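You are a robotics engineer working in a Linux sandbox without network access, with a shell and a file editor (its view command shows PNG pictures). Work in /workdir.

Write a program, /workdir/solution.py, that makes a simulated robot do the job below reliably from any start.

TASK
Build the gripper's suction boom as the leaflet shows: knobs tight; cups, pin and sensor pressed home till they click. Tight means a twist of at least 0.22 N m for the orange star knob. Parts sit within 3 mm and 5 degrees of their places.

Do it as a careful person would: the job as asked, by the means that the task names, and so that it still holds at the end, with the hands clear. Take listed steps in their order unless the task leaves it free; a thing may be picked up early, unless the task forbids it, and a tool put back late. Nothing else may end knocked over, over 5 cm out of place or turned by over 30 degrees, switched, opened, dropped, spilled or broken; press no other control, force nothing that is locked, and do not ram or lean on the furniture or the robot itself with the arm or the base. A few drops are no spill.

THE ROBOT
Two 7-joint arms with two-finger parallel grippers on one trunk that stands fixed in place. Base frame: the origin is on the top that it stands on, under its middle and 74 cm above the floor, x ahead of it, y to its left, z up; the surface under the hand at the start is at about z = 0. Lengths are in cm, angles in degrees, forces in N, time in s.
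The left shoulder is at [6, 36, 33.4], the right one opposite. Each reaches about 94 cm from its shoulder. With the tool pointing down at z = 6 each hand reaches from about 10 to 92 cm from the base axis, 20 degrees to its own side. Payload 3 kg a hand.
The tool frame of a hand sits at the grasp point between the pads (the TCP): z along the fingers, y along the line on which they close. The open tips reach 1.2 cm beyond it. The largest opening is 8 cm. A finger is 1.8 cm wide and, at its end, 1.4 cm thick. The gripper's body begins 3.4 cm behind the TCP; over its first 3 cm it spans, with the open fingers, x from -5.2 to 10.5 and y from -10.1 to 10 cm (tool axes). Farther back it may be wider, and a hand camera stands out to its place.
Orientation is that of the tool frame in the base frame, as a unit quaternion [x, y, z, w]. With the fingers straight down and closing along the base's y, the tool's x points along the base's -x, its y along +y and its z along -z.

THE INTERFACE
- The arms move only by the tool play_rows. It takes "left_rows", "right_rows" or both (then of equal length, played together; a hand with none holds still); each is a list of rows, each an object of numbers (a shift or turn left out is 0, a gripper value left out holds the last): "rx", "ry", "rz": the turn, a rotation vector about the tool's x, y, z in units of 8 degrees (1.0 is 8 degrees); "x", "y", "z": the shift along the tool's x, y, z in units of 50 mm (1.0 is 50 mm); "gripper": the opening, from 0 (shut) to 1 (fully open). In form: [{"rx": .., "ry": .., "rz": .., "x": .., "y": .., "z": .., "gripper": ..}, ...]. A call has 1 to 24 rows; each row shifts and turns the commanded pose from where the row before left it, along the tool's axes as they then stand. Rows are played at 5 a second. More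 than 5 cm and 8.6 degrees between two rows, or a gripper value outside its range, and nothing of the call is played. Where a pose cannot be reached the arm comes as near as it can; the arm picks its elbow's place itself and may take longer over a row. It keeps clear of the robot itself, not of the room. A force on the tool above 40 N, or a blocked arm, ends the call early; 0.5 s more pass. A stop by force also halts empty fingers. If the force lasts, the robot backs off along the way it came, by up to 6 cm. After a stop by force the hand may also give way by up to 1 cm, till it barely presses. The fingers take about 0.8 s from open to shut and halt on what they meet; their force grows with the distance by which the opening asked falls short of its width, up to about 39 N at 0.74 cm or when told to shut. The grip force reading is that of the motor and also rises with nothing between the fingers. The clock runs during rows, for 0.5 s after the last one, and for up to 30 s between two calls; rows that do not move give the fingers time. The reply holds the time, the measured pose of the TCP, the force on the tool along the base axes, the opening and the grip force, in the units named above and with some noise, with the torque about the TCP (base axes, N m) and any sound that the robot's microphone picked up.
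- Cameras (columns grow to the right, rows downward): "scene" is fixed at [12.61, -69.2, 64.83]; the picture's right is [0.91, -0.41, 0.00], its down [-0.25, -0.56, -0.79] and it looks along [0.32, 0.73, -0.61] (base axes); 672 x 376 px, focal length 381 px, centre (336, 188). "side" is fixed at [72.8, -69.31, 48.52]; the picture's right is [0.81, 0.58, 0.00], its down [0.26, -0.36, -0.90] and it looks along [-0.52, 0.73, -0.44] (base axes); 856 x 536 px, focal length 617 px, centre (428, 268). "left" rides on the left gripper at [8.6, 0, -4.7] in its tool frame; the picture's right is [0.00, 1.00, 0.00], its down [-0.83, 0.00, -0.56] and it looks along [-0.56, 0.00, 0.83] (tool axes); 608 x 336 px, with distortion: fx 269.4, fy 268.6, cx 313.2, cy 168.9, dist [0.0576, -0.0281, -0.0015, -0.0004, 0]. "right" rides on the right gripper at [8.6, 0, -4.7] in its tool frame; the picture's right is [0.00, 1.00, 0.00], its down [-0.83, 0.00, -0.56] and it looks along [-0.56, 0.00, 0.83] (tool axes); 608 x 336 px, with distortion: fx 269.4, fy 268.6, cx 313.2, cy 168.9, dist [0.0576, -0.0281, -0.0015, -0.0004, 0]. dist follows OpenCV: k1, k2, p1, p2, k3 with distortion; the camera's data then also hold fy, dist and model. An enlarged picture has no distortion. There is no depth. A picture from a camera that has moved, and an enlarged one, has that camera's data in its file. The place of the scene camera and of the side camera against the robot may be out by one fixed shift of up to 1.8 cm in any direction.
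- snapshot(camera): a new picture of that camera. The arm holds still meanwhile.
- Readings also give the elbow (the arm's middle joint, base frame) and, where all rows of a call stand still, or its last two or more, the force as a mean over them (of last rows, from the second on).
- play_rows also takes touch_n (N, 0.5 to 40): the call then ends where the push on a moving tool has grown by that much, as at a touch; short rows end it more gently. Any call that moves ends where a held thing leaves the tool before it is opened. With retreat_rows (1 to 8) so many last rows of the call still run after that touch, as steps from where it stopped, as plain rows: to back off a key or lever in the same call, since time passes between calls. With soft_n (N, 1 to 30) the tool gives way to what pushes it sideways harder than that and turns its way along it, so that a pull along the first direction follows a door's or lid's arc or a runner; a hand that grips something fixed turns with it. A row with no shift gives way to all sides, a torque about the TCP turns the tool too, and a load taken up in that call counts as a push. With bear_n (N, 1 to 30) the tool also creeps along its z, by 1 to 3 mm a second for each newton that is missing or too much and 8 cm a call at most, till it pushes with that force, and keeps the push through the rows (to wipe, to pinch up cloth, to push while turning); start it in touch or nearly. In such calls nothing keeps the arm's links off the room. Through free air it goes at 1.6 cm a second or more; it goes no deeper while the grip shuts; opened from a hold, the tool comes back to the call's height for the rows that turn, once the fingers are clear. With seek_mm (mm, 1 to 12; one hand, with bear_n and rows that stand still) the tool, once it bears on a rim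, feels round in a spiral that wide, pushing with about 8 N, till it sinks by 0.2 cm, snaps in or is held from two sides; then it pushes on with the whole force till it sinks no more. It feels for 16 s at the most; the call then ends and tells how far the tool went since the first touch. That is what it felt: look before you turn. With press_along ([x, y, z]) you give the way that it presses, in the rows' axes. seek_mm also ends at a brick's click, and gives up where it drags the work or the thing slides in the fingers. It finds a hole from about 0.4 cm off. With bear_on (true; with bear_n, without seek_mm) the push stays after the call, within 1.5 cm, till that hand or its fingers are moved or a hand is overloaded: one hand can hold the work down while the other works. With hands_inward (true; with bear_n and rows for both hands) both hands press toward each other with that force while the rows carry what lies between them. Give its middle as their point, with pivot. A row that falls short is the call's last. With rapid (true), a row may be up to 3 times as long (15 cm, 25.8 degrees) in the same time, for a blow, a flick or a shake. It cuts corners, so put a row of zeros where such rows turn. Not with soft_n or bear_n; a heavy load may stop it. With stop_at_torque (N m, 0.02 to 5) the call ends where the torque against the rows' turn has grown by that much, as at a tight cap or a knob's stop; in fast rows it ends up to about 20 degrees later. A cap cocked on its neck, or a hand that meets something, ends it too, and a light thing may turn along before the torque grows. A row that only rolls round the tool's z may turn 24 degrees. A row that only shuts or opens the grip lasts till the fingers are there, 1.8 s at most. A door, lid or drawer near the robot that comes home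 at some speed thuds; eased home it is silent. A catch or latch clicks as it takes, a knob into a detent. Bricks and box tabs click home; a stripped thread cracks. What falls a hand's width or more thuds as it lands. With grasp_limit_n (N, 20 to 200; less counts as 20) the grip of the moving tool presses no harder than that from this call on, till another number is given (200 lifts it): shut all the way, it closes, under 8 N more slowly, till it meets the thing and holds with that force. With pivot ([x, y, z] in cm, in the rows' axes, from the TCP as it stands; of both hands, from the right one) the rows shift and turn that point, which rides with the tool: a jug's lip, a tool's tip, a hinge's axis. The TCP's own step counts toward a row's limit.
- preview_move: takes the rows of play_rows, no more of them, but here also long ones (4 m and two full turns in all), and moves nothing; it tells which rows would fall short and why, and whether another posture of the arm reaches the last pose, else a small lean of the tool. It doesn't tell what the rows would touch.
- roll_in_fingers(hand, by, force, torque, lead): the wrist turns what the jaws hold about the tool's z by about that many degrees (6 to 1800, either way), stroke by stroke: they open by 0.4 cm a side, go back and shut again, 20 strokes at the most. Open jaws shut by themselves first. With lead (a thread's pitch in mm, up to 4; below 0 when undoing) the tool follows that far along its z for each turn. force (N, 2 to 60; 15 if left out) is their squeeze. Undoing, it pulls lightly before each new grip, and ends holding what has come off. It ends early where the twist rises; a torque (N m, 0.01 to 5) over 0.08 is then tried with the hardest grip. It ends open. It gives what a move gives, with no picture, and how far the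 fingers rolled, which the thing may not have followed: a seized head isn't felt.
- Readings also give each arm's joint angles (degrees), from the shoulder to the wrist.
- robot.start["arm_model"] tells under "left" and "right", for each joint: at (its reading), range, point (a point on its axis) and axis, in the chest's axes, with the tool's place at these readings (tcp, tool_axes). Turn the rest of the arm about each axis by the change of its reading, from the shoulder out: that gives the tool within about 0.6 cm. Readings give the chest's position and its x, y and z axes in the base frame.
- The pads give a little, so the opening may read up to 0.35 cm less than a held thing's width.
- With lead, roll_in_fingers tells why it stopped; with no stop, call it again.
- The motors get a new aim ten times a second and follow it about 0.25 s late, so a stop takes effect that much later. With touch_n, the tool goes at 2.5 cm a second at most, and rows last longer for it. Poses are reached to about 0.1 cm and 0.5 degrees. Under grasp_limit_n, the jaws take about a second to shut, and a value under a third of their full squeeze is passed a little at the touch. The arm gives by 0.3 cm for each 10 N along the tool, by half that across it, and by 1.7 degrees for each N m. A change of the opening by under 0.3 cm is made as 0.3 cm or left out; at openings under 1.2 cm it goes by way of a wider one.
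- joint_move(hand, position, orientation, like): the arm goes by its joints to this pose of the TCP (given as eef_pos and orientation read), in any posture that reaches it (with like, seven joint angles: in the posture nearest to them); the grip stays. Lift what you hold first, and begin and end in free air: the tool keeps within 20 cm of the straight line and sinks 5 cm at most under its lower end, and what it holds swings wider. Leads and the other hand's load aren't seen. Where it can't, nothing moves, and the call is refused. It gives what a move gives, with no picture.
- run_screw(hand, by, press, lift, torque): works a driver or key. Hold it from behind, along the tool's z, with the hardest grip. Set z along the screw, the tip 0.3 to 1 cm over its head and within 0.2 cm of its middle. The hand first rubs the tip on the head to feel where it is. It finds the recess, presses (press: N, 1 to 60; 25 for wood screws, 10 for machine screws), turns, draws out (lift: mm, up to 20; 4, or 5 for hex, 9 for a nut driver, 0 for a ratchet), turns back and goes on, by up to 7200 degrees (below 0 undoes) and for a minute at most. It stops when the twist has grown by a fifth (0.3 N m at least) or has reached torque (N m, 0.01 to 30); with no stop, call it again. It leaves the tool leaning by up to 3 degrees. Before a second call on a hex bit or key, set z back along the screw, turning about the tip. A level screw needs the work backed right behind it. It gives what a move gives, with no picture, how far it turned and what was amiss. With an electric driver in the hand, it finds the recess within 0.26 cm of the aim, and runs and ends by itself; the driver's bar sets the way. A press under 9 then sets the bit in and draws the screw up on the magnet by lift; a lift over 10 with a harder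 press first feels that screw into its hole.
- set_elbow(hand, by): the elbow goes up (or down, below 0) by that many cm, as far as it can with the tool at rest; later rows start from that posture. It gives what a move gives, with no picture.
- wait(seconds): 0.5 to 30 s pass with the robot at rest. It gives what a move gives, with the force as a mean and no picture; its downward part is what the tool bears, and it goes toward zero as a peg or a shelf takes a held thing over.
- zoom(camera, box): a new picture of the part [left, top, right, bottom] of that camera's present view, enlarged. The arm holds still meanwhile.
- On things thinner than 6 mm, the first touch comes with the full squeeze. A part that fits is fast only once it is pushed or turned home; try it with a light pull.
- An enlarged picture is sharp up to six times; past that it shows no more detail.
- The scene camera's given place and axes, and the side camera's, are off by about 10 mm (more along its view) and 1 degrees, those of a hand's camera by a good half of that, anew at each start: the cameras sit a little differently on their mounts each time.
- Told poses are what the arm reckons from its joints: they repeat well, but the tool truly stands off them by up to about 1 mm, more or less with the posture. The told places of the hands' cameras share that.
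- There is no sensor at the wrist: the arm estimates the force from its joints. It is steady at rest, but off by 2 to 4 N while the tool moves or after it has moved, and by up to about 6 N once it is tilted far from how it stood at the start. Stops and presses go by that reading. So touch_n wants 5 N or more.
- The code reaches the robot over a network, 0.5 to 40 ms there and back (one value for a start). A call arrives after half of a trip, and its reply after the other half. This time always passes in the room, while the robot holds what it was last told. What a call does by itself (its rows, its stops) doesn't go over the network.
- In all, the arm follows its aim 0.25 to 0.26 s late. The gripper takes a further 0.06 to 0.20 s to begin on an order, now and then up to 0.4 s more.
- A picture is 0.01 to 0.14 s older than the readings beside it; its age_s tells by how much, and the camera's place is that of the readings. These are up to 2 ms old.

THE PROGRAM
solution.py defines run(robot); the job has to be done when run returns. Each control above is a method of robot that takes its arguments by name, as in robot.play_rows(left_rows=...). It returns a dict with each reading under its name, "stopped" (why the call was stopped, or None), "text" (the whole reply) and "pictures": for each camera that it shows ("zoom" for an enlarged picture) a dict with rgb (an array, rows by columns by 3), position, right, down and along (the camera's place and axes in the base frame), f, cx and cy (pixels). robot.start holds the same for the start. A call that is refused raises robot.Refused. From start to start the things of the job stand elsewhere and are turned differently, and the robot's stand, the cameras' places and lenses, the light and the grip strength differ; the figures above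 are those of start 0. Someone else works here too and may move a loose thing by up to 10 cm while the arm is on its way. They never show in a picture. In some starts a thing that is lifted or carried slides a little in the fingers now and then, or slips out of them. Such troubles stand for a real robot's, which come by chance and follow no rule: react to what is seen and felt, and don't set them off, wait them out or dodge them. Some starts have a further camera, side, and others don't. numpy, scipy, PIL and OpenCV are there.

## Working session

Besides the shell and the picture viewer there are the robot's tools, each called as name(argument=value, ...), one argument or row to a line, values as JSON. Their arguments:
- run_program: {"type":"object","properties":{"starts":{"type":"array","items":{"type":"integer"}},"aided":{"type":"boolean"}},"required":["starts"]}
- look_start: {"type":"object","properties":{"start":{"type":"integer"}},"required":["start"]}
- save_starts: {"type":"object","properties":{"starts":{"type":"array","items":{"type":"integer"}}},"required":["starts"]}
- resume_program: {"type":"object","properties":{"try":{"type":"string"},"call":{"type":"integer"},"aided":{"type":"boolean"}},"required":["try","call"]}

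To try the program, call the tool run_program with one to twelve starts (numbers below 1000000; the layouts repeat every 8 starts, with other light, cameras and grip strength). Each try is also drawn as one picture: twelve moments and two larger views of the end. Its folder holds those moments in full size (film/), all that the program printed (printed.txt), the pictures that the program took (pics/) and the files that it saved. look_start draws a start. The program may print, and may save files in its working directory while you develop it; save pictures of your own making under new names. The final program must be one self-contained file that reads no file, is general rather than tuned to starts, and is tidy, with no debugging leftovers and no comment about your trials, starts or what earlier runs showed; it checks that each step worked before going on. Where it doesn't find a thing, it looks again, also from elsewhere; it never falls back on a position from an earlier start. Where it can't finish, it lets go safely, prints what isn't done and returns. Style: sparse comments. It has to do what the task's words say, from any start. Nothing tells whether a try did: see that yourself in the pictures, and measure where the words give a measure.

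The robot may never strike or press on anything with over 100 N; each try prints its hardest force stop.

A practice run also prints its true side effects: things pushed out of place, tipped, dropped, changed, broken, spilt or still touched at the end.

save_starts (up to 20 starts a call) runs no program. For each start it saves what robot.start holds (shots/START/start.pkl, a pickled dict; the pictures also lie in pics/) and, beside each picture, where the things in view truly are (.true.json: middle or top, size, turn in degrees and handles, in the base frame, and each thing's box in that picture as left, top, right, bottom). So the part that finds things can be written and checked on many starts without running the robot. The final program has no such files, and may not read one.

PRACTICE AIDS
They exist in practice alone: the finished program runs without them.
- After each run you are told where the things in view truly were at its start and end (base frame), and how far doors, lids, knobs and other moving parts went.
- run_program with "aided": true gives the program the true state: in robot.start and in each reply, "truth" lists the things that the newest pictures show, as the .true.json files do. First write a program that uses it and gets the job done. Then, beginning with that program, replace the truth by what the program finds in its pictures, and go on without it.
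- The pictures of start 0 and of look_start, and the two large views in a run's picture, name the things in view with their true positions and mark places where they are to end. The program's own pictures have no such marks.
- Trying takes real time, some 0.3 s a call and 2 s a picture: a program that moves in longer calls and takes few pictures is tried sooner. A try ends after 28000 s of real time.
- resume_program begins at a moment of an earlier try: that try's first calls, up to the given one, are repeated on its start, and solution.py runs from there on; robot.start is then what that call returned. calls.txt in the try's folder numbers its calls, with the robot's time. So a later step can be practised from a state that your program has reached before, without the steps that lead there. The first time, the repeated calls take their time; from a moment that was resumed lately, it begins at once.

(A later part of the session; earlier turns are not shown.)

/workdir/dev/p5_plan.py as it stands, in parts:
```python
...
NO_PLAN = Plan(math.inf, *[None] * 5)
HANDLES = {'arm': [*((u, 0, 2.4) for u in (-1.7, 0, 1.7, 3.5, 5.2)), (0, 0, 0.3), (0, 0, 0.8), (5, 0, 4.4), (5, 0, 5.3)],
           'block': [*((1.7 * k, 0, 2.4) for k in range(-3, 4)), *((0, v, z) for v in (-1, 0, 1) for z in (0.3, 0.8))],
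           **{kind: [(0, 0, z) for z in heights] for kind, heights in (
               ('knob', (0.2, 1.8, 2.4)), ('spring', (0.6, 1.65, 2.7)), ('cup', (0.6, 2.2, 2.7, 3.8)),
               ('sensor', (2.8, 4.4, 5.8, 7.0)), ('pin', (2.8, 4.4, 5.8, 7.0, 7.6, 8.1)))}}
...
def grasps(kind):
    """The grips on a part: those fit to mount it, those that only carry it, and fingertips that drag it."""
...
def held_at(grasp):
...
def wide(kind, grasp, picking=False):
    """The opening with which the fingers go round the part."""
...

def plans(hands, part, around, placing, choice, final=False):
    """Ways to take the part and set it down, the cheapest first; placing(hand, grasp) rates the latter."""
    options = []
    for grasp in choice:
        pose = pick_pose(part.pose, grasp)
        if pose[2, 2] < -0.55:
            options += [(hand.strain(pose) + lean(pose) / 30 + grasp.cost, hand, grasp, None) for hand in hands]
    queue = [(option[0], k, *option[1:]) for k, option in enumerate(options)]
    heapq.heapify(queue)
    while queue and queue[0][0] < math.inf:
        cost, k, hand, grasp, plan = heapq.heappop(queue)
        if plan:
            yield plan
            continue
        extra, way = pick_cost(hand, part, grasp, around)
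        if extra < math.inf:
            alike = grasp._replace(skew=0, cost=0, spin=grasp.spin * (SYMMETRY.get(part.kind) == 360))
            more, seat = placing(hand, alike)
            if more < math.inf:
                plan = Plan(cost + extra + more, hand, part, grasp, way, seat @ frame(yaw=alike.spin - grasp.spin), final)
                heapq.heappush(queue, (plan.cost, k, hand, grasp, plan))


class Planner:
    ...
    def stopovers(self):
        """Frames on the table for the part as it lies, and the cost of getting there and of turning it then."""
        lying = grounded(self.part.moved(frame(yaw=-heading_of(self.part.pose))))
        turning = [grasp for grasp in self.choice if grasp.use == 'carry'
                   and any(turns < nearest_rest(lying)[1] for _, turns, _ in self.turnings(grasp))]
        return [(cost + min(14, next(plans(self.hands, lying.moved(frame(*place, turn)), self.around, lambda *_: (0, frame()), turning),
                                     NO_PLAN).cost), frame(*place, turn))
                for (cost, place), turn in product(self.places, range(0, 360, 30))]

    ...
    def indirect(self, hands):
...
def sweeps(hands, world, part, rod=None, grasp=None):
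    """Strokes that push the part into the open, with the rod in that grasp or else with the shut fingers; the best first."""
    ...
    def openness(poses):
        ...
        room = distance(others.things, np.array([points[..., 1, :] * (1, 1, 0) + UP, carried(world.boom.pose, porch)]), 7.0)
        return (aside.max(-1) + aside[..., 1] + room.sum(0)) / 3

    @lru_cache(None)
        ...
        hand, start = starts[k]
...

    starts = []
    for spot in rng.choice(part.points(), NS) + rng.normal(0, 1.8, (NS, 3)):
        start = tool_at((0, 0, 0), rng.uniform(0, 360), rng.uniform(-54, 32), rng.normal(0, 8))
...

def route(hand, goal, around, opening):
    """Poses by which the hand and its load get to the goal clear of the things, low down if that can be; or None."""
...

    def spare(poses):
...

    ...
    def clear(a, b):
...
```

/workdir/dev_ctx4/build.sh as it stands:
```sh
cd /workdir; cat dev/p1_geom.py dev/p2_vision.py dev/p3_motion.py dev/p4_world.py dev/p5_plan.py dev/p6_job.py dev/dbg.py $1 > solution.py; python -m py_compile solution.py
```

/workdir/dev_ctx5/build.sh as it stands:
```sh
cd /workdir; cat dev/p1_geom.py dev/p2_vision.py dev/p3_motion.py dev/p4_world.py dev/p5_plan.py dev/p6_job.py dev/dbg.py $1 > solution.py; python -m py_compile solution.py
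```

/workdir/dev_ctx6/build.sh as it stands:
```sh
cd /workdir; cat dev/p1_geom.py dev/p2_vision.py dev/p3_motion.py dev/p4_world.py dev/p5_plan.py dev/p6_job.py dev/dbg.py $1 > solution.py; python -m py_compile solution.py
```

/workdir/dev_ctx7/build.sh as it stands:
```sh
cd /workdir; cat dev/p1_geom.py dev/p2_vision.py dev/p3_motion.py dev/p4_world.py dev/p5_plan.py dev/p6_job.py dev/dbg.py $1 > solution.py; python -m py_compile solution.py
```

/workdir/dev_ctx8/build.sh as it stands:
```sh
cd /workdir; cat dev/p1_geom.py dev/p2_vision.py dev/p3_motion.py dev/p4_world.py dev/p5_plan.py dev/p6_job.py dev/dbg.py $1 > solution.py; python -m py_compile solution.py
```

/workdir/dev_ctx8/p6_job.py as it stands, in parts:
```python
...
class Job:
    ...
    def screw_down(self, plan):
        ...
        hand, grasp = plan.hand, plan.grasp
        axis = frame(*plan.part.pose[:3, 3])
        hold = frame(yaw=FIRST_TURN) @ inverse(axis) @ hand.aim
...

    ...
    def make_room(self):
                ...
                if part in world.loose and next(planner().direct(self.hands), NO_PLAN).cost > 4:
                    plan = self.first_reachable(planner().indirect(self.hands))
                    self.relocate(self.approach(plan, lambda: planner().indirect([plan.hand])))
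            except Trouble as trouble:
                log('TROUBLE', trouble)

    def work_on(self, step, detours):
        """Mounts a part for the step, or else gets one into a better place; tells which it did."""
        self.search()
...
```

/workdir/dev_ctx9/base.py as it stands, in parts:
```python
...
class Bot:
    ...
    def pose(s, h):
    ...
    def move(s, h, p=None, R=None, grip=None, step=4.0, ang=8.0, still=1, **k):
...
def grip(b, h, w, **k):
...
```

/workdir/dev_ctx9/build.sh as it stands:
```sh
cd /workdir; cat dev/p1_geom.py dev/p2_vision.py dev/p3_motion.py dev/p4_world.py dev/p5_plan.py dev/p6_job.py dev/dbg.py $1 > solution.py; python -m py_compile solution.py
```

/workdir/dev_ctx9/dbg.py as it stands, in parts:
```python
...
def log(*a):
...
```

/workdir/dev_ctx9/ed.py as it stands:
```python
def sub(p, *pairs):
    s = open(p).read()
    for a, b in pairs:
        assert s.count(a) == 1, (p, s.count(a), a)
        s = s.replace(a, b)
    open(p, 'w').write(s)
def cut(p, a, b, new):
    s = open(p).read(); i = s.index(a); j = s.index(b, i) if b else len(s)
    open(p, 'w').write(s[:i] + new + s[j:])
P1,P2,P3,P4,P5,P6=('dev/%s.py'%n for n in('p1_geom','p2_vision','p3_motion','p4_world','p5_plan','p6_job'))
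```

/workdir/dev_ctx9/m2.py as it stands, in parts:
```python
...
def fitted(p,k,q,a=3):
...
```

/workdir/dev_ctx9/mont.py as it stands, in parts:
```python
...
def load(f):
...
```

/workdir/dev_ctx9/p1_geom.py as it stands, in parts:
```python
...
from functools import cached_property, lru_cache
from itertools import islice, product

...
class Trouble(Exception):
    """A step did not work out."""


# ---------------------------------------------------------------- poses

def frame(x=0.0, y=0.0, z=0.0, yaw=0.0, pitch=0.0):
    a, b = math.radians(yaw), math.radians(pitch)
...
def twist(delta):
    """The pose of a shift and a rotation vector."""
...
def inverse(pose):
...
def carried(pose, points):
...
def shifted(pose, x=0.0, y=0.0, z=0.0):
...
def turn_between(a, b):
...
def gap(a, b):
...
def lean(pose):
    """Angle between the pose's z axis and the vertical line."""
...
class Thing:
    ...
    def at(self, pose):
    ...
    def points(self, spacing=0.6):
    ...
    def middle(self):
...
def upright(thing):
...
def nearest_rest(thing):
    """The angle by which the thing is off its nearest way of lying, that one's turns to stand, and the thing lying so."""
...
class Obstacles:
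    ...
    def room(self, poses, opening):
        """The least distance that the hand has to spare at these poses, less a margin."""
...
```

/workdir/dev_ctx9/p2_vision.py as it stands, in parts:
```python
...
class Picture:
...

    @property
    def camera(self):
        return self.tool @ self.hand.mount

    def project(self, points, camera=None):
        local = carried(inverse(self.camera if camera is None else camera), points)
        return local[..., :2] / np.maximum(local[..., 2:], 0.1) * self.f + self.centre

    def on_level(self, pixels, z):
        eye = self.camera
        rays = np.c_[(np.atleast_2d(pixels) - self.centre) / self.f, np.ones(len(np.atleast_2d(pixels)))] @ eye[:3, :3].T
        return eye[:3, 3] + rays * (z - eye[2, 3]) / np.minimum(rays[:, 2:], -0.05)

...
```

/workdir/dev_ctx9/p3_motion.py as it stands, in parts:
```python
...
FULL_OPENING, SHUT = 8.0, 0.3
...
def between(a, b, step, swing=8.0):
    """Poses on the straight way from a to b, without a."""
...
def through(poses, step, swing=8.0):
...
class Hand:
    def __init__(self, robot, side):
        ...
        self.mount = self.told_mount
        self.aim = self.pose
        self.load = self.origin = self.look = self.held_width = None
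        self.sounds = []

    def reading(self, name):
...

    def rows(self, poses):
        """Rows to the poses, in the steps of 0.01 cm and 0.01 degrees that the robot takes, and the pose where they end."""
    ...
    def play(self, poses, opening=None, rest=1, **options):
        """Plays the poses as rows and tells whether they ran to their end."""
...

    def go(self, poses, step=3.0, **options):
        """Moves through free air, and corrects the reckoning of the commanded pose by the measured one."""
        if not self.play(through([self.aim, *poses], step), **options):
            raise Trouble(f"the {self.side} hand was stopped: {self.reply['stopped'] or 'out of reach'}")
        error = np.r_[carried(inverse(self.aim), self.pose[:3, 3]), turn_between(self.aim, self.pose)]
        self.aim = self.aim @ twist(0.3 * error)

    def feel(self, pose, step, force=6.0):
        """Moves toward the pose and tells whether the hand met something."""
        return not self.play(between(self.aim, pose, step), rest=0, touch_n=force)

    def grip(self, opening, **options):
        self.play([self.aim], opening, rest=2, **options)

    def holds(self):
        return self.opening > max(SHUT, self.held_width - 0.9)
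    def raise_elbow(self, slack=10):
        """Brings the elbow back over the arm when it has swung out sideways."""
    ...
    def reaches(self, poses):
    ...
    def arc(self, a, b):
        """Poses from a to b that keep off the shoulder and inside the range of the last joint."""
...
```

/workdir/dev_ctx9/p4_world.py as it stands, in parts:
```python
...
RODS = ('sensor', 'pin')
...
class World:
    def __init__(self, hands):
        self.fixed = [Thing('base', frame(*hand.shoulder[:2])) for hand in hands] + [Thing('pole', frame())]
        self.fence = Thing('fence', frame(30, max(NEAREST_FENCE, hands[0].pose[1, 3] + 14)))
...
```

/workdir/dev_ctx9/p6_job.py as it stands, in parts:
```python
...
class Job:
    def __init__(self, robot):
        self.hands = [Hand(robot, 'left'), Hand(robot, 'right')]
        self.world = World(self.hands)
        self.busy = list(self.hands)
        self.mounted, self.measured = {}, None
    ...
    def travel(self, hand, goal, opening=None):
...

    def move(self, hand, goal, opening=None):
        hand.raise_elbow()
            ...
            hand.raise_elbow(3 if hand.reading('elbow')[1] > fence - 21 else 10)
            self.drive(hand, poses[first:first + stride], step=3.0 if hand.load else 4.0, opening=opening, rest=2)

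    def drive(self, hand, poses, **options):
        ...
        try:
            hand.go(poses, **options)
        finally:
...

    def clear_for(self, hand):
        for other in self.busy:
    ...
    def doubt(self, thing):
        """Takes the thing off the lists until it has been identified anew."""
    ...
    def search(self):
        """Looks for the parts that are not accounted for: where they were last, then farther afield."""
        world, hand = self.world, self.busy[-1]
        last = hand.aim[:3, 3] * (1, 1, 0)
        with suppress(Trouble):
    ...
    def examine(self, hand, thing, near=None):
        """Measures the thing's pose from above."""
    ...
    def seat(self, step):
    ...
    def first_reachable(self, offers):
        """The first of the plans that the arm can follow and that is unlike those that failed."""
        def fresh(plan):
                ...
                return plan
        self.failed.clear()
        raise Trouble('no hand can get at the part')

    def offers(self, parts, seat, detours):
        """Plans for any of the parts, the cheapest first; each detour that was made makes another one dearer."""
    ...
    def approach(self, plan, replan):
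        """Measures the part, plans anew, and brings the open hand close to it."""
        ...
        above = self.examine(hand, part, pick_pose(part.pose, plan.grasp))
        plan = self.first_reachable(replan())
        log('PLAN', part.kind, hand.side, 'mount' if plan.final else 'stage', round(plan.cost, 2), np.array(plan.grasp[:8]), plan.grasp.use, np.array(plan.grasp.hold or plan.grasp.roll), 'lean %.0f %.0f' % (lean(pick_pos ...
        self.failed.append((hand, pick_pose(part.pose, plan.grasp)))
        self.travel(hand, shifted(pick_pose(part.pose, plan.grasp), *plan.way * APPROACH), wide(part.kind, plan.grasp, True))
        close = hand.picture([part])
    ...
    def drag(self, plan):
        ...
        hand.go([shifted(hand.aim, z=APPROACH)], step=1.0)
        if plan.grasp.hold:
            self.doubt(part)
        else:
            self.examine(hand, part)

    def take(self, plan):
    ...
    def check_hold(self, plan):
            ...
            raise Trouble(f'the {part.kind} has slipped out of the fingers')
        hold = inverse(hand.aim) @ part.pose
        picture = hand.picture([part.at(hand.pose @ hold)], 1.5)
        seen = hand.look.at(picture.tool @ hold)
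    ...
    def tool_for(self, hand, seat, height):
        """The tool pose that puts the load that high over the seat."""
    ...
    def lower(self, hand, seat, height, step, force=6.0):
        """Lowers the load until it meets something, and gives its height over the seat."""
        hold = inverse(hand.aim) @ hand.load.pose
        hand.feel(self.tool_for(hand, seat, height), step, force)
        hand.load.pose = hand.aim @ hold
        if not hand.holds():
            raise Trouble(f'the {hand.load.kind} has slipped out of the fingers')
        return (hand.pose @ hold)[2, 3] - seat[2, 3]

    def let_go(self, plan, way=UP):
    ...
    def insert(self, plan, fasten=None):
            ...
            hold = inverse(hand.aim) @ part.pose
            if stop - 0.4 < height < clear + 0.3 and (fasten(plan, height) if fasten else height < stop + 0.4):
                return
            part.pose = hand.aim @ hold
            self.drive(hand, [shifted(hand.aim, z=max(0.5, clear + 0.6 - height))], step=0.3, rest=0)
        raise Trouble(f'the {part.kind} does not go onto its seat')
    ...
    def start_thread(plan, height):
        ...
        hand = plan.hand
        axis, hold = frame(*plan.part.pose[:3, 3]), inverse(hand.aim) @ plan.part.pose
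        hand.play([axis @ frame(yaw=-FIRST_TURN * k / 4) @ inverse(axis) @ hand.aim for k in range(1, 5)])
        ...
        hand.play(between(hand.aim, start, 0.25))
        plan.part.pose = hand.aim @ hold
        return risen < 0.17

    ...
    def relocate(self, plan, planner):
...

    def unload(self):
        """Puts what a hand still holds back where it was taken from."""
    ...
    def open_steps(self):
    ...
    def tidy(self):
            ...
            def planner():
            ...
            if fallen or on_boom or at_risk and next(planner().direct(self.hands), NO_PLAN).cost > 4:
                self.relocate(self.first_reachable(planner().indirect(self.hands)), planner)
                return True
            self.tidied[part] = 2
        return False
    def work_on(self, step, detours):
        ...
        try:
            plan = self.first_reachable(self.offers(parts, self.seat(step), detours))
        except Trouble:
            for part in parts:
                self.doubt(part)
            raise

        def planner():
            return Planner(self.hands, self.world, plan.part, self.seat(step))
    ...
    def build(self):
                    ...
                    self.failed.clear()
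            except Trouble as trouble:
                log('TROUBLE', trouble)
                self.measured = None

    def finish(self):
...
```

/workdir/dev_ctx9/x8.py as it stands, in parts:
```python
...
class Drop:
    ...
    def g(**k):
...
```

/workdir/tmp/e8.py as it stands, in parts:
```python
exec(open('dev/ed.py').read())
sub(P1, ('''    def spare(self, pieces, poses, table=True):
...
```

```bash
cd /workdir; cat > /tmp/e3.py <<'EOF'
exec(open('dev/ed.py').read())
import re
# ---- hand: the load follows the aim; back off when a move is stopped
sub(P1,('''    """A step did not work out."""
''','''    """A step did not work out."""


class OutOfReach(Trouble):
    """The arm could not follow a move in the posture that it had."""
'''))
sub(P3,("""        self.aim = self.pose
        self.load = self.origin = self.look = self.held_width = None
        self.sounds = []
""","""        self.commanded = self.pose
        self.load = self.origin = self.look = self.held_width = None
        self.sounds, self.bumped = [], False
"""),
("""    def rows(self, poses):""",'''    @property
    def aim(self):
        """The commanded pose; the load moves with it."""
        return self.commanded

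    @aim.setter
    def aim(self, pose):
        if self.load:
            self.load.pose = pose @ inverse(self.commanded) @ self.load.pose
        self.commanded = pose

    def rows(self, poses):'''))
cut(P3,'    def go(self, poses','    def feel(self','''    def go(self, poses, step=3.0, **options):
        """Moves through free air, by feel after a bump, and backs off where it cannot go on."""
        way = [self.aim, *through([self.aim, *poses], step)]
        if self.play(way[1:], **options, **({'touch_n': 15} if self.bumped else {})):
            error = np.r_[carried(inverse(self.aim), self.pose[:3, 3]), turn_between(self.aim, self.pose)]
            self.aim, self.bumped = self.aim @ twist(0.3 * error), False
            return
        why = self.reply['stopped']
        if 'left the tool' not in (why or ''):
            reached = np.argmin([gap(pose, self.aim) + np.linalg.norm(turn_between(pose, self.aim)) / 3 for pose in way])
            self.play(through([self.aim, *way[max(0, reached - 8):max(1, reached)][::-1]], step))
            self.bumped = bool(why)
        raise Trouble(f'the {self.side} hand was stopped: {why}') if why else OutOfReach(f'the {self.side} hand fell short')

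''')
# ---- job
cut(P6,'    def move(self, hand, goal','    def clear_for','''    def move(self, hand, goal, opening=None, retries=2):
        around, fence = self.world.around(), self.world.fence.pose[1, 3]
        if hand.bumped:
            hand.feel(way_out(hand, around), 0.5, 15)
        hand.raise_elbow()
        poses = route(hand, goal, around, max(opening or 0, hand.opening))
        if poses is None:
            raise Trouble(f'no free way for the {hand.side} hand')
        stride = 6 if not hand.load and fence - hand.shoulder[1] < 27 else len(poses)
        try:
            for first in range(0, len(poses), stride):
                hand.raise_elbow(3 if hand.reading('elbow')[1] > fence - 21 else 10)
                hand.go(poses[first:first + stride], step=3.0 if hand.load else 4.0, opening=opening, rest=2)
        except OutOfReach:
            if not retries:
                raise
            hand.raise_elbow(1)
            self.move(hand, goal, opening, retries - 1)

''')
s=open(P6).read(); s=s.replace('self.drive(hand, ','hand.go('); open(P6,'w').write(s)
sub(P6,("""        hold = inverse(hand.aim) @ hand.load.pose
        hand.feel(self.tool_for(hand, seat, height), step, force)
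        hand.load.pose = hand.aim @ hold
""","""        hand.feel(self.tool_for(hand, seat, height), step, force)
"""),("return (hand.pose @ hold)[2, 3] - seat[2, 3]","return (hand.pose @ inverse(hand.aim) @ hand.load.pose)[2, 3] - seat[2, 3]"),
("""            hold = inverse(hand.aim) @ part.pose
            if stop - 0.4""","""            if stop - 0.4"""),("""            part.pose = hand.aim @ hold
            hand.go([shifted(hand.aim, z=max""","""            hand.go([shifted(hand.aim, z=max"""),
("axis, hold = frame(*plan.part.pose[:3, 3]), inverse(hand.aim) @ plan.part.pose","axis = frame(*plan.part.pose[:3, 3])"),
("""        plan.part.pose = hand.aim @ hold
""",""),
("""        if plan.grasp.hold:
            self.doubt(part)
        else:
            self.examine(hand, part)
""","""        self.examine(hand, part)
"""),
("last = hand.aim[:3, 3] * (1, 1, 0)","last = (self.doubts[0].middle() if self.doubts else hand.aim[:3, 3]) * (1, 1, 0)"),
('''"""The first of the plans that the arm can follow and that is unlike those that failed."""''','''"""The first of the plans that the arm can follow and that is unlike those that failed, or None."""'''),
("""        self.failed.clear()
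        raise Trouble('no hand can get at the part')
""","""        self.failed.clear()
        return None
"""),
("""        plan = self.first_reachable(replan())
""","""        plan = self.first_reachable(replan())
        if not plan:
            raise Trouble(f'the {hand.side} hand cannot get at the {part.kind}')
"""),
("""                self.relocate(self.first_reachable(planner().indirect(self.hands)), planner)
                return True
""","""                plan = self.first_reachable(planner().indirect(self.hands))
                if plan:
                    self.relocate(plan, planner)
                else:
                    self.sweep(part)
                return True
"""),
("""        try:
            plan = self.first_reachable(self.offers(parts, self.seat(step), detours))
        except Trouble:
            for part in parts:
                self.doubt(part)
            raise
""","""        plan = self.first_reachable(self.offers(parts, self.seat(step), detours))
        if not plan:
            self.sweep(parts[0])
            return False
"""),
("    def unload(self):",'''    def brooms(self, part):
        """Sweeps with the fingers and with the pin or else the sensor, each with the plans for taking that."""
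        world = self.world
        yield zip(sweeps(self.hands, world, part), repeat(None))
        rods = [thing for thing in world.loose + world.fitted if thing.kind in RODS and upright(thing) and thing is not part]
        for rod, tilt in product(sorted(rods, key=lambda rod: rod.kind)[:1], (0, -24, 24, 35, -45)):
            choice = [grasp._replace(z=HANDLES[rod.kind][-1][2]) for grasp in grasps(rod.kind) if grasp.tilt == tilt]

            def taking(hand, rod=rod, choice=choice):
                return (plan._replace(seat=rod.pose) for plan in plans([hand], rod, world.around(rod), anywhere, choice))

            hands = [hand for hand in self.hands if next(taking(hand), None)]
            if hands:
                yield zip(sweeps(hands, world, part, rod, choice[0]), repeat(taking))

    def sweep(self, part):
        """Pushes a part that no grip gets at into the open."""
        for sweep, taking in islice(heapq.merge(*self.brooms(part), key=lambda pair: bool(pair[1]) - pair[0].gain), 40):
            hand, (outer, start, end) = sweep.hand, sweep.poses
            self.clear_for(hand)
            if hand.reaches([*hand.arc(hand.aim, outer), start, end]) and (not taking or (plan := self.first_reachable(taking(hand)))):
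                break
        else:
            self.doubt(part)
            raise Stuck(f'no hand can get at the {part.kind}')
        log('SWEEP', part.kind, hand.side, sweep.grasp and sweep.grasp.tilt, round(sweep.gain, 1), part.middle(), '->', part.at(sweep.outcome).middle(), 'lean', lean(start), start[:3, 3], end[:3, 3])
        if taking:
            if plan.part in self.world.fitted:
                self.mounted = {step: thing for step, thing in self.mounted.items() if thing is not plan.part}
                self.world.fitted.remove(plan.part)
                self.world.loose.append(plan.part)
            self.take(self.approach(plan, lambda: taking(hand)))
        self.travel(hand, outer, None if taking else SHUT)
        self.doubt(part)
        if not hand.feel(start, 0.5, 8):
            if not hand.feel(end, 0.4, 8):
                part.pose = sweep.outcome
            hand.go([start], step=1.0)
        hand.go([outer], step=1.0)

    def unload(self):'''),
("""            except Trouble as trouble:
                log('TROUBLE', trouble)
                self.measured = None
""","""            except (Trouble, self.refused) as trouble:
                log('TROUBLE', trouble)
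                effort[step] += 5 * isinstance(trouble, Stuck)
                self.measured = None
"""),
("        self.world = World(self.hands)\n","        self.world, self.refused = World(self.hands), robot.Refused\n"))
sub(P1,("class OutOfReach(Trouble):",'''class Stuck(Trouble):
    """No way was found to get at a part."""


class OutOfReach(Trouble):'''),("import islice, product","import islice, product, repeat"))
sub(P5,("lambda *_: (0, frame()), turning),\n                                     NO_PLAN).cost)","anywhere, turning), NO_PLAN).cost)"),
("def plans(hands, part, around",'''def anywhere(hand, grasp):
    return 0, frame()


def plans(hands, part, around'''),
("def route(hand, goal, around, opening):",'''def way_out(hand, around):
    """The nearby pose toward which the hand has most room."""
    ends = [shifted(hand.aim, *way * 4) for way in (-hand.aim[:3, 2], *np.eye(3), *-np.eye(3)[:2])]
    return max(ends, key=lambda end: sum(min(1, hand.room(around, [pose], hand.opening)) for pose in between(hand.aim, end, 0.5)))


def route(hand, goal, around, opening):'''),
("""        return (aside.max(-1) + aside[..., 1] + room.sum(0)) / 3
""","""        reach = np.min([np.linalg.norm(points[..., 1, :2] - hand.shoulder[:2], axis=-1) for hand in hands], 0)
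        return (aside.max(-1) + aside[..., 1] + room.sum(0) + np.minimum(reach, 24)) / 3
"""),
("rng.choice(part.points(), NS) + rng.normal(0, 1.8, (NS, 3))","rng.choice(part.points(), 12000) + rng.normal(0, 1.8, (12000, 3))"),("NS / 12","600"))
sub(P5,("for hand in hands], 0)\n        return (aside","for hand in world.hands], 0)\n        return (aside"))
sub(P4,("        self.fixed = [Thing('base'","        self.hands = hands\n        self.fixed = [Thing('base'"))
EOF
python /tmp/e3.py; grep -n "hand.aim = \|self.aim = " dev/p*.py; sh dev/build.sh; sed -n '/^def sweeps/,/^def way_out/p' dev/p5_plan.py
```

```text
dev/p3_motion.py:85:                self.aim = pose
dev/p3_motion.py:87:            self.aim = end
dev/p6_job.py:346:            hand.aim = part.pose @ tips
dev/p6_job.py:348:            hand.aim = hand.pose
def sweeps(hands, world, part, rod=None, grasp=None):
    """Strokes that push the part into the open, with the rod in that grasp or else with the shut fingers; the best first."""
    everything, others, rng = world.around(rod), world.around(rod, part), np.random.default_rng()
    held = [Thing(rod.kind, inverse(held_at(grasp)))] if rod else []
    opening = grasp.width if rod else SHUT
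    balls = carried(held[0].pose, np.outer(np.linspace(0.7, 6.1, 10), UP)) if rod else FINGER_BALLS
    solid = np.vstack([thing.points(1.0) for thing in (*fingers(np.eye(4), opening), Thing('', np.eye(4), BODY), *held)])

    def free(hand, around, poses):
        return (max(map(hand.strain, poses)) < 8 and hand.room(around, poses, opening) > 0.1
                and all(around.spare(thing.pieces, poses @ thing.pose, 0.2) > 0.2 for thing in held))

    def openness(poses):
        """How far the part lies out from the boom and from other things, and how much headroom there is beside it."""
        ends = np.array(bounds(part.pieces)) * ((1, 0, 0) if part.kind in ('arm', 'block') else UP)
        points = np.linspace(*ends, 3) @ poses[..., :3, :3].swapaxes(-1, -2) + poses[..., None, :3, 3]
        u, v, _ = np.moveaxis(carried(inverse(world.boom.pose), points), -1, 0)
        aside = np.minimum(np.abs(u), 13)
        porch = np.stack([np.sign(u) * np.maximum(aside, 9), v, 0 * v + 7.6], -1)[..., 1, :]
        room = distance(others.things, np.array([points[..., 1, :] * (1, 1, 0) + UP, carried(world.boom.pose, porch)]), 7.0)
        reach = np.min([np.linalg.norm(points[..., 1, :2] - hand.shoulder[:2], axis=-1) for hand in world.hands], 0)
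        return (aside.max(-1) + aside[..., 1] + room.sum(0) + np.minimum(reach, 24)) / 3

    @lru_cache(None)
    def way_in(k):
        hand, start = starts[k]
        for way in (UP, -start[:3, 2], *((start @ thing.pose)[:3, 2] for thing in held), *levelled(start)[:3, :1].T * [[1], [-1]]):
            way = [shifted(start, *way * d) for d in range(1, 9)]
            if free(hand, everything, np.array(way + [shifted(way[-1], z=z) for z in (2, 4, 6, 9)])):
                return way[-1]
        return None

    starts = []
    for spot in rng.choice(part.points(), 12000) + rng.normal(0, 1.8, (12000, 3)):
        start = tool_at((0, 0, 0), rng.uniform(0, 360), rng.uniform(-54, 32), rng.normal(0, 8))
        lowest = min(carried(start, balls), key=lambda ball: ball[2])
        start = shifted(start, *(spot - lowest)[:2], 0.55 - carried(start, solid)[:, 2].min())
        hand = min(hands, key=lambda hand: hand.strain(start))
        if len(starts) < 600 and free(hand, everything, start[None]):
            starts.append((hand, start))
    ways = list(product(range(len(starts)), carried(frame(), [frame(yaw=yaw)[:3, 0] * 9 for yaw in range(0, 360, 20)])))
    if not ways:
        return
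    outcomes = np.array([shoved(part, np.array([carried(starts[k][1], balls) + np.cross(stroke, UP) * miss for k, stroke in ways]),
                                np.array([stroke for _, stroke in ways]))[::5] for miss in (-0.025, 0.025)])
    gains = openness(outcomes).min(0) - openness(part.pose)
    for length, n in np.argwhere(gains > 0.4)[np.argsort(-gains[gains > 0.4], kind='stable')]:
        (hand, start), end = starts[ways[n][0]], shifted(starts[ways[n][0]][1], *ways[n][1] * length / 6)
        if way_in(ways[n][0]) is not None and free(hand, others, end[None]) and free(hand, others, np.array(between(start, end, 1.0))):
            if others.beside(part, outcomes[0, 1:length + 1, n]) > min(0.2, others.beside(part, [part.pose])) - 0.1:
                yield Sweep(gains[length, n], hand, rod, grasp, (way_in(ways[n][0]), start, end), outcomes[0, length, n])


def way_out(hand, around):
```

```bash
cd /workdir; cat > dev/x11.py <<'EOF'

# harness: plants parts beside the boom before the saddles go on
RNG = np.random.default_rng()
def plant(self, kind, side, v):
    W = self.world
    part = [t for t in W.loose if t.kind == kind and upright(t) and not getattr(t, 'planted', 0) and abs(carried(inverse(W.boom.pose), t.middle())[0]) > 7][0]
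    choice = [g for g in grasps(kind) if g.use != 'drag' and abs(g.tilt) < 30]
    def placing(hand, g):
        for _ in range(40):
            seat = W.boom.pose @ frame(side * RNG.uniform(3.8, 6), v, RNG.uniform(1.5, 4), RNG.uniform(0, 360), RNG.choice([0, 25, 40]))
            poses = [shifted(seat, z=z) @ held_at(g) for z in (0, 3, 6)]
            if max(map(hand.strain, poses)) < 3 and hand.room(W.around(part), poses, wide(kind, g)) > 0.2 and W.around(part).spare(part.pieces, [seat]) > 0.2:
                S[hand, g] = seat; return 0, frame()
        return math.inf, None
    S = {}
    def offers(hands):
        for p in plans(hands, part, W.around(part), anywhere, choice):
            if placing(p.hand, p.grasp)[0] == 0: yield p._replace(seat=S[p.hand, p.grasp])
    plan = self.first_reachable(islice(offers(self.hands), 10))
    plan = self.approach(plan, lambda: islice(offers([plan.hand]), 10))
    self.take(plan); hand = plan.hand
    self.travel(hand, self.tool_for(hand, plan.seat, 3)); hand.go([self.tool_for(hand, plan.seat, 0)])
    self.let_go(plan); log('PLANTED', kind, plan.seat[:3, 3])
    self.doubts.append(nearest_rest(part)[2]); self.search()
_survey = Job.survey
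def survey(self):
    _survey(self)
    spots = [(1, 16.5), (1, 5.5), (-1, 5.5), (-1, -5.5), (1, -14), (1, 0), (-1, 12)]
    for kind, k in zip(PLANT, RNG.permutation(len(spots))):
        try: plant(self, kind, spots[k][0], spots[k][1] + RNG.uniform(-2, 2))
        except (Trouble, IndexError, AttributeError) as e: log('PLANT FAILED', repr(e)); self.unload(); self.search()
Job.survey = survey
PLANT = ['spring', 'spring', 'knob']
_tidy = Job.tidy
Job.tidy = lambda self: self.open_steps()[0].kind not in ('arm', 'block') and _tidy(self)
_insert = Job.insert
def insert(self, plan, fasten=None):
    if plan.part.kind == 'pin' and fasten and not getattr(self, 'pin_dropped', 0):
        self.pin_dropped = 1; hand = plan.hand
        self.travel(hand, self.tool_for(hand, shifted(plan.seat, RNG.uniform(-2, 1), RNG.uniform(-8, -3)), 5))
        hand.grip(4); hand.grip(0); log('FORCED DROP pin'); raise Trouble('forced')
    _insert(self, plan, fasten)
Job.insert = insert
EOF
sh dev/build.sh dev/x11.py
```

```text
(no output)
```

run_program(
  starts=[0,1,5,3],
  aided=true,
)

```text
start 0: the program ran to its end; ended at 3151 s after 2114 calls; force stops 0; side effects: none; picture: runs/035_start0/film.png
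truly, at the start (base frame, cm): black cup arm middle [29.5, 30.5, 3.7], turned -88.0 degrees; yellow stem spring middle [41.3, 29.7, 1.7], turned -90.0 degrees; black cup arm middle [29.9, 38.3, 3.7], turned -87.0 degrees; yellow stem spring middle [40.6, 36.3, 1.7], turned -73.0 degrees; black cup arm middle [40.3, 50.4, 3.7], turned -60.0 degrees; yellow stem spring middle [44.6, 39.7, 1.7], turned -78.0 degrees; red locator block middle [26.0, -28.3, 1.5], turned -91.0 degrees; blue bellows cup middle [43.0, -19.0, 2.9], turned -90.0 degrees; blue bellows cup middle [43.0, -27.0, 2.9], turned -90.0 degrees; blue bellows cup middle [43.0, -35.0, 2.9], turned -90.0 degrees; tall locating pin middle [26.0, -37.0, 5.6], turned -90.0 degrees; orange-tipped sensor middle [32.0, -37.0, 4.6], turned -90.0 degrees; orange star knob middle [45.7, 20.9, 1.2], turned -68.0 degrees; orange star knob middle [38.1, -1.1, 1.2], turned -70.0 degrees; orange star knob middle [38.9, 16.4, 1.2], turned -90.0 degrees; orange star knob middle [47.0, 9.4, 1.2], turned -112.0 degrees
truly, at the end (base frame, cm): black cup arm middle [32.3, -13.5, 8.9], turned -90.0 degrees; yellow stem spring middle [25.0, -2.4, 9.9], turned -120.0 degrees; black cup arm middle [27.7, -2.5, 8.9], turned 90.0 degrees; yellow stem spring middle [35.0, 19.5, 9.9], turned 108.0 degrees; black cup arm middle [32.3, 19.4, 8.9], turned -90.0 degrees; yellow stem spring middle [34.9, -13.5, 9.9], turned 63.0 degrees; red locator block middle [30.0, 8.5, 6.7], turned -90.0 degrees; blue bellows cup middle [35.0, -13.5, 13.7], turned -135.0 degrees; blue bellows cup middle [25.0, -2.4, 13.7], turned -75.0 degrees; blue bellows cup middle [35.0, 19.5, 13.7], turned -30.0 degrees; tall locating pin middle [23.9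, 5.1, 5.1], turned -87.0 degrees; orange-tipped sensor middle [35.0, 8.5, 11.2], turned 16.0 degrees; orange star knob middle [30.0, 19.5, 9.4], turned -152.0 degrees; orange star knob middle [30.0, -2.5, 9.4], turned -155.0 degrees; orange star knob middle [30.0, -13.5, 9.4], turned 27.0 degrees; orange star knob middle [30.0, 8.5, 9.4], turned -154.0 degrees
failed: Trouble('the pin could not be brought to stud 2')

start 1: the program ran to its end; ended at 4935 s after 4334 calls; force stops 1, the hardest at 43 N; side effects: sb sensor is still touched; picture: runs/035_start1/film.png
truly, at the start (base frame, cm): black cup arm middle [26.8, 48.5, 3.7], turned -79.0 degrees; yellow stem spring middle [35.2, 40.4, 1.7], turned -66.0 degrees; black cup arm middle [12.0, 51.4, 3.7], turned -98.0 degrees; yellow stem spring middle [35.3, 46.1, 1.7], turned -71.0 degrees; black cup arm middle [20.0, 60.3, 3.7], turned -61.0 degrees; yellow stem spring middle [35.6, 60.7, 1.7], turned -94.0 degrees; red locator block middle [24.0, -10.5, 1.5], turned -114.0 degrees; blue bellows cup middle [38.0, -4.0, 2.9], turned -90.0 degrees; blue bellows cup middle [38.0, -12.0, 2.9], turned -90.0 degrees; blue bellows cup middle [38.0, -20.0, 2.9], turned -90.0 degrees; tall locating pin middle [21.0, -22.0, 5.6], turned -90.0 degrees; orange-tipped sensor middle [27.0, -22.0, 4.6], turned -90.0 degrees; orange star knob middle [39.1, 33.3, 1.2], turned -100.0 degrees; orange star knob middle [29.1, 15.1, 1.2], turned -127.0 degrees; orange star knob middle [32.4, 31.9, 1.2], turned -70.0 degrees; orange star knob middle [32.4, 5.8, 1.2], turned -121.0 degrees
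truly, at the end (base frame, cm): black cup arm middle [22.7, 12.5, 8.9], turned 90.0 degrees; yellow stem spring middle [30.0, 34.5, 9.9], turned -80.0 degrees; black cup arm middle [27.3, 1.5, 8.9], turned -90.0 degrees; yellow stem spring middle [30.1, 1.5, 9.9], turned -116.0 degrees; black cup arm middle [27.3, 34.6, 8.9], turned -90.0 degrees; yellow stem spring middle [20.0, 12.5, 9.9], turned -10.0 degrees; red locator block middle [25.0, 23.6, 6.7], turned -90.0 degrees; blue bellows cup middle [30.0, 1.5, 13.7], turned -120.0 degrees; blue bellows cup middle [20.0, 12.5, 13.7], turned -60.0 degrees; blue bellows cup middle [30.0, 34.6, 13.7], turned -44.0 degrees; tall locating pin middle [18.8, 17.5, 5.1], turned -132.0 degrees; orange-tipped sensor middle [38.7, 23.8, 26.6], turned 17.0 degrees; orange star knob middle [25.0, 23.5, 9.4], turned -15.0 degrees; orange star knob middle [25.0, 12.5, 9.4], turned -32.0 degrees; orange star knob middle [25.0, 1.5, 9.4], turned 121.0 degrees; orange star knob middle [25.0, 34.5, 9.4], turned 100.0 degrees
failed: Trouble('the sensor could not be brought to stud 2')

start 5: the program ran to its end; ended at 1335 s after 654 calls; force stops 0; side effects: pressed on fence west with the arm or base; picture: runs/035_start5/film.png
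truly, at the start (base frame, cm): black cup arm middle [17.7, 21.8, 3.7], turned -59.0 degrees; yellow stem spring middle [39.2, 21.0, 1.7], turned -70.0 degrees; black cup arm middle [30.6, 22.5, 3.7], turned -90.0 degrees; yellow stem spring middle [45.6, 18.6, 1.7], turned -88.0 degrees; black cup arm middle [35.7, 40.3, 3.7], turned -96.0 degrees; yellow stem spring middle [32.1, 34.8, 1.7], turned -59.0 degrees; red locator block middle [28.1, -38.5, 1.5], turned -96.0 degrees; blue bellows cup middle [43.0, -29.0, 2.9], turned -90.0 degrees; blue bellows cup middle [43.0, -37.0, 2.9], turned -90.0 degrees; blue bellows cup middle [43.0, -45.0, 2.9], turned -90.0 degrees; tall locating pin middle [26.0, -47.0, 5.6], turned -90.0 degrees; orange-tipped sensor middle [32.0, -47.0, 4.6], turned -90.0 degrees; orange star knob middle [41.5, 12.4, 1.2], turned -113.0 degrees; orange star knob middle [37.1, -4.5, 1.2], turned -93.0 degrees; orange star knob middle [43.2, 2.2, 1.2], turned -56.0 degrees; orange star knob middle [43.5, -9.4, 1.2], turned -110.0 degrees
truly, at the end (base frame, cm): black cup arm middle [32.3, -23.5, 8.9], turned -90.0 degrees; yellow stem spring middle [20.9, -4.5, 1.0], turned 137.0 degrees; black cup arm middle [27.7, -12.5, 8.9], turned 90.0 degrees; yellow stem spring middle [45.6, 18.6, 1.7], turned -88.0 degrees; black cup arm middle [32.3, 9.5, 8.9], turned -90.0 degrees; yellow stem spring middle [32.1, 34.8, 1.7], turned -59.0 degrees; red locator block middle [30.0, -1.5, 6.7], turned -90.0 degrees; blue bellows cup middle [43.0, -29.0, 2.9], turned -90.0 degrees; blue bellows cup middle [43.0, -37.0, 2.9], turned -90.0 degrees; blue bellows cup middle [43.0, -45.0, 2.9], turned -90.0 degrees; tall locating pin middle [26.0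, -47.1, 5.6], turned -90.0 degrees; orange-tipped sensor middle [32.0, -47.0, 4.6], turned -90.0 degrees; orange star knob middle [33.7, 8.5, 1.4], turned -81.0 degrees; orange star knob middle [37.1, -4.5, 1.2], turned -93.0 degrees; orange star knob middle [43.2, 2.2, 1.2], turned -56.0 degrees; orange star knob middle [43.5, -9.4, 1.2], turned -110.0 degrees
failed: Trouble('the knob could not be brought to stud 1')

start 3: the program ran to its end; ended at 1173 s after 620 calls; force stops 0; side effects: none; picture: runs/035_start3/film.png
truly, at the start (base frame, cm): black cup arm middle [30.3, 40.5, 3.7], turned -93.0 degrees; yellow stem spring middle [46.1, 37.7, 1.7], turned -50.0 degrees; black cup arm middle [25.5, 50.2, 3.7], turned -94.0 degrees; yellow stem spring middle [34.1, 46.9, 1.7], turned -63.0 degrees; black cup arm middle [31.4, 58.1, 3.7], turned -64.0 degrees; yellow stem spring middle [40.6, 54.6, 1.7], turned -107.0 degrees; red locator block middle [15.3, -15.1, 1.5], turned -105.0 degrees; blue bellows cup middle [43.0, -9.0, 2.9], turned -90.0 degrees; blue bellows cup middle [43.0, -17.0, 2.9], turned -90.0 degrees; blue bellows cup middle [43.0, -25.0, 2.9], turned -90.0 degrees; tall locating pin middle [26.0, -27.0, 5.6], turned -90.0 degrees; orange-tipped sensor middle [32.0, -27.0, 4.6], turned -90.0 degrees; orange star knob middle [35.3, 24.3, 1.2], turned -90.0 degrees; orange star knob middle [42.4, 26.4, 1.2], turned -52.0 degrees; orange star knob middle [45.8, 20.2, 1.2], turned -69.0 degrees; orange star knob middle [46.4, 10.3, 1.2], turned -108.0 degrees
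truly, at the end (base frame, cm): black cup arm middle [32.3, -3.5, 8.9], turned -90.0 degrees; yellow stem spring middle [56.4, -33.9, 1.7], turned 93.0 degrees; black cup arm middle [27.7, 7.5, 8.9], turned 90.0 degrees; yellow stem spring middle [34.1, 46.9, 1.7], turned -63.0 degrees; black cup arm middle [32.3, 29.5, 8.9], turned -90.0 degrees; yellow stem spring middle [24.5, 18.1, 1.7], turned -69.0 degrees; red locator block middle [30.0, 18.6, 6.7], turned -90.0 degrees; blue bellows cup middle [43.0, -9.0, 2.9], turned -90.0 degrees; blue bellows cup middle [43.0, -17.0, 2.9], turned -90.0 degrees; blue bellows cup middle [43.0, -25.0, 2.9], turned -90.0 degrees; tall locating pin middle [26.0, -27.0, 5.6], turned -85.0 degrees; orange-tipped sensor middle [32.0, -27.0, 4.6], turned -90.0 degrees; orange star knob middle [35.3, 24.3, 1.2], turned -90.0 degrees; orange star knob middle [42.4, 26.4, 1.2], turned -52.0 degrees; orange star knob middle [32.7, 21.1, 1.4], turned -35.0 degrees; orange star knob middle [46.4, 10.3, 1.2], turned -108.0 degrees
failed: Trouble('the knob could not be brought to stud 1')
```

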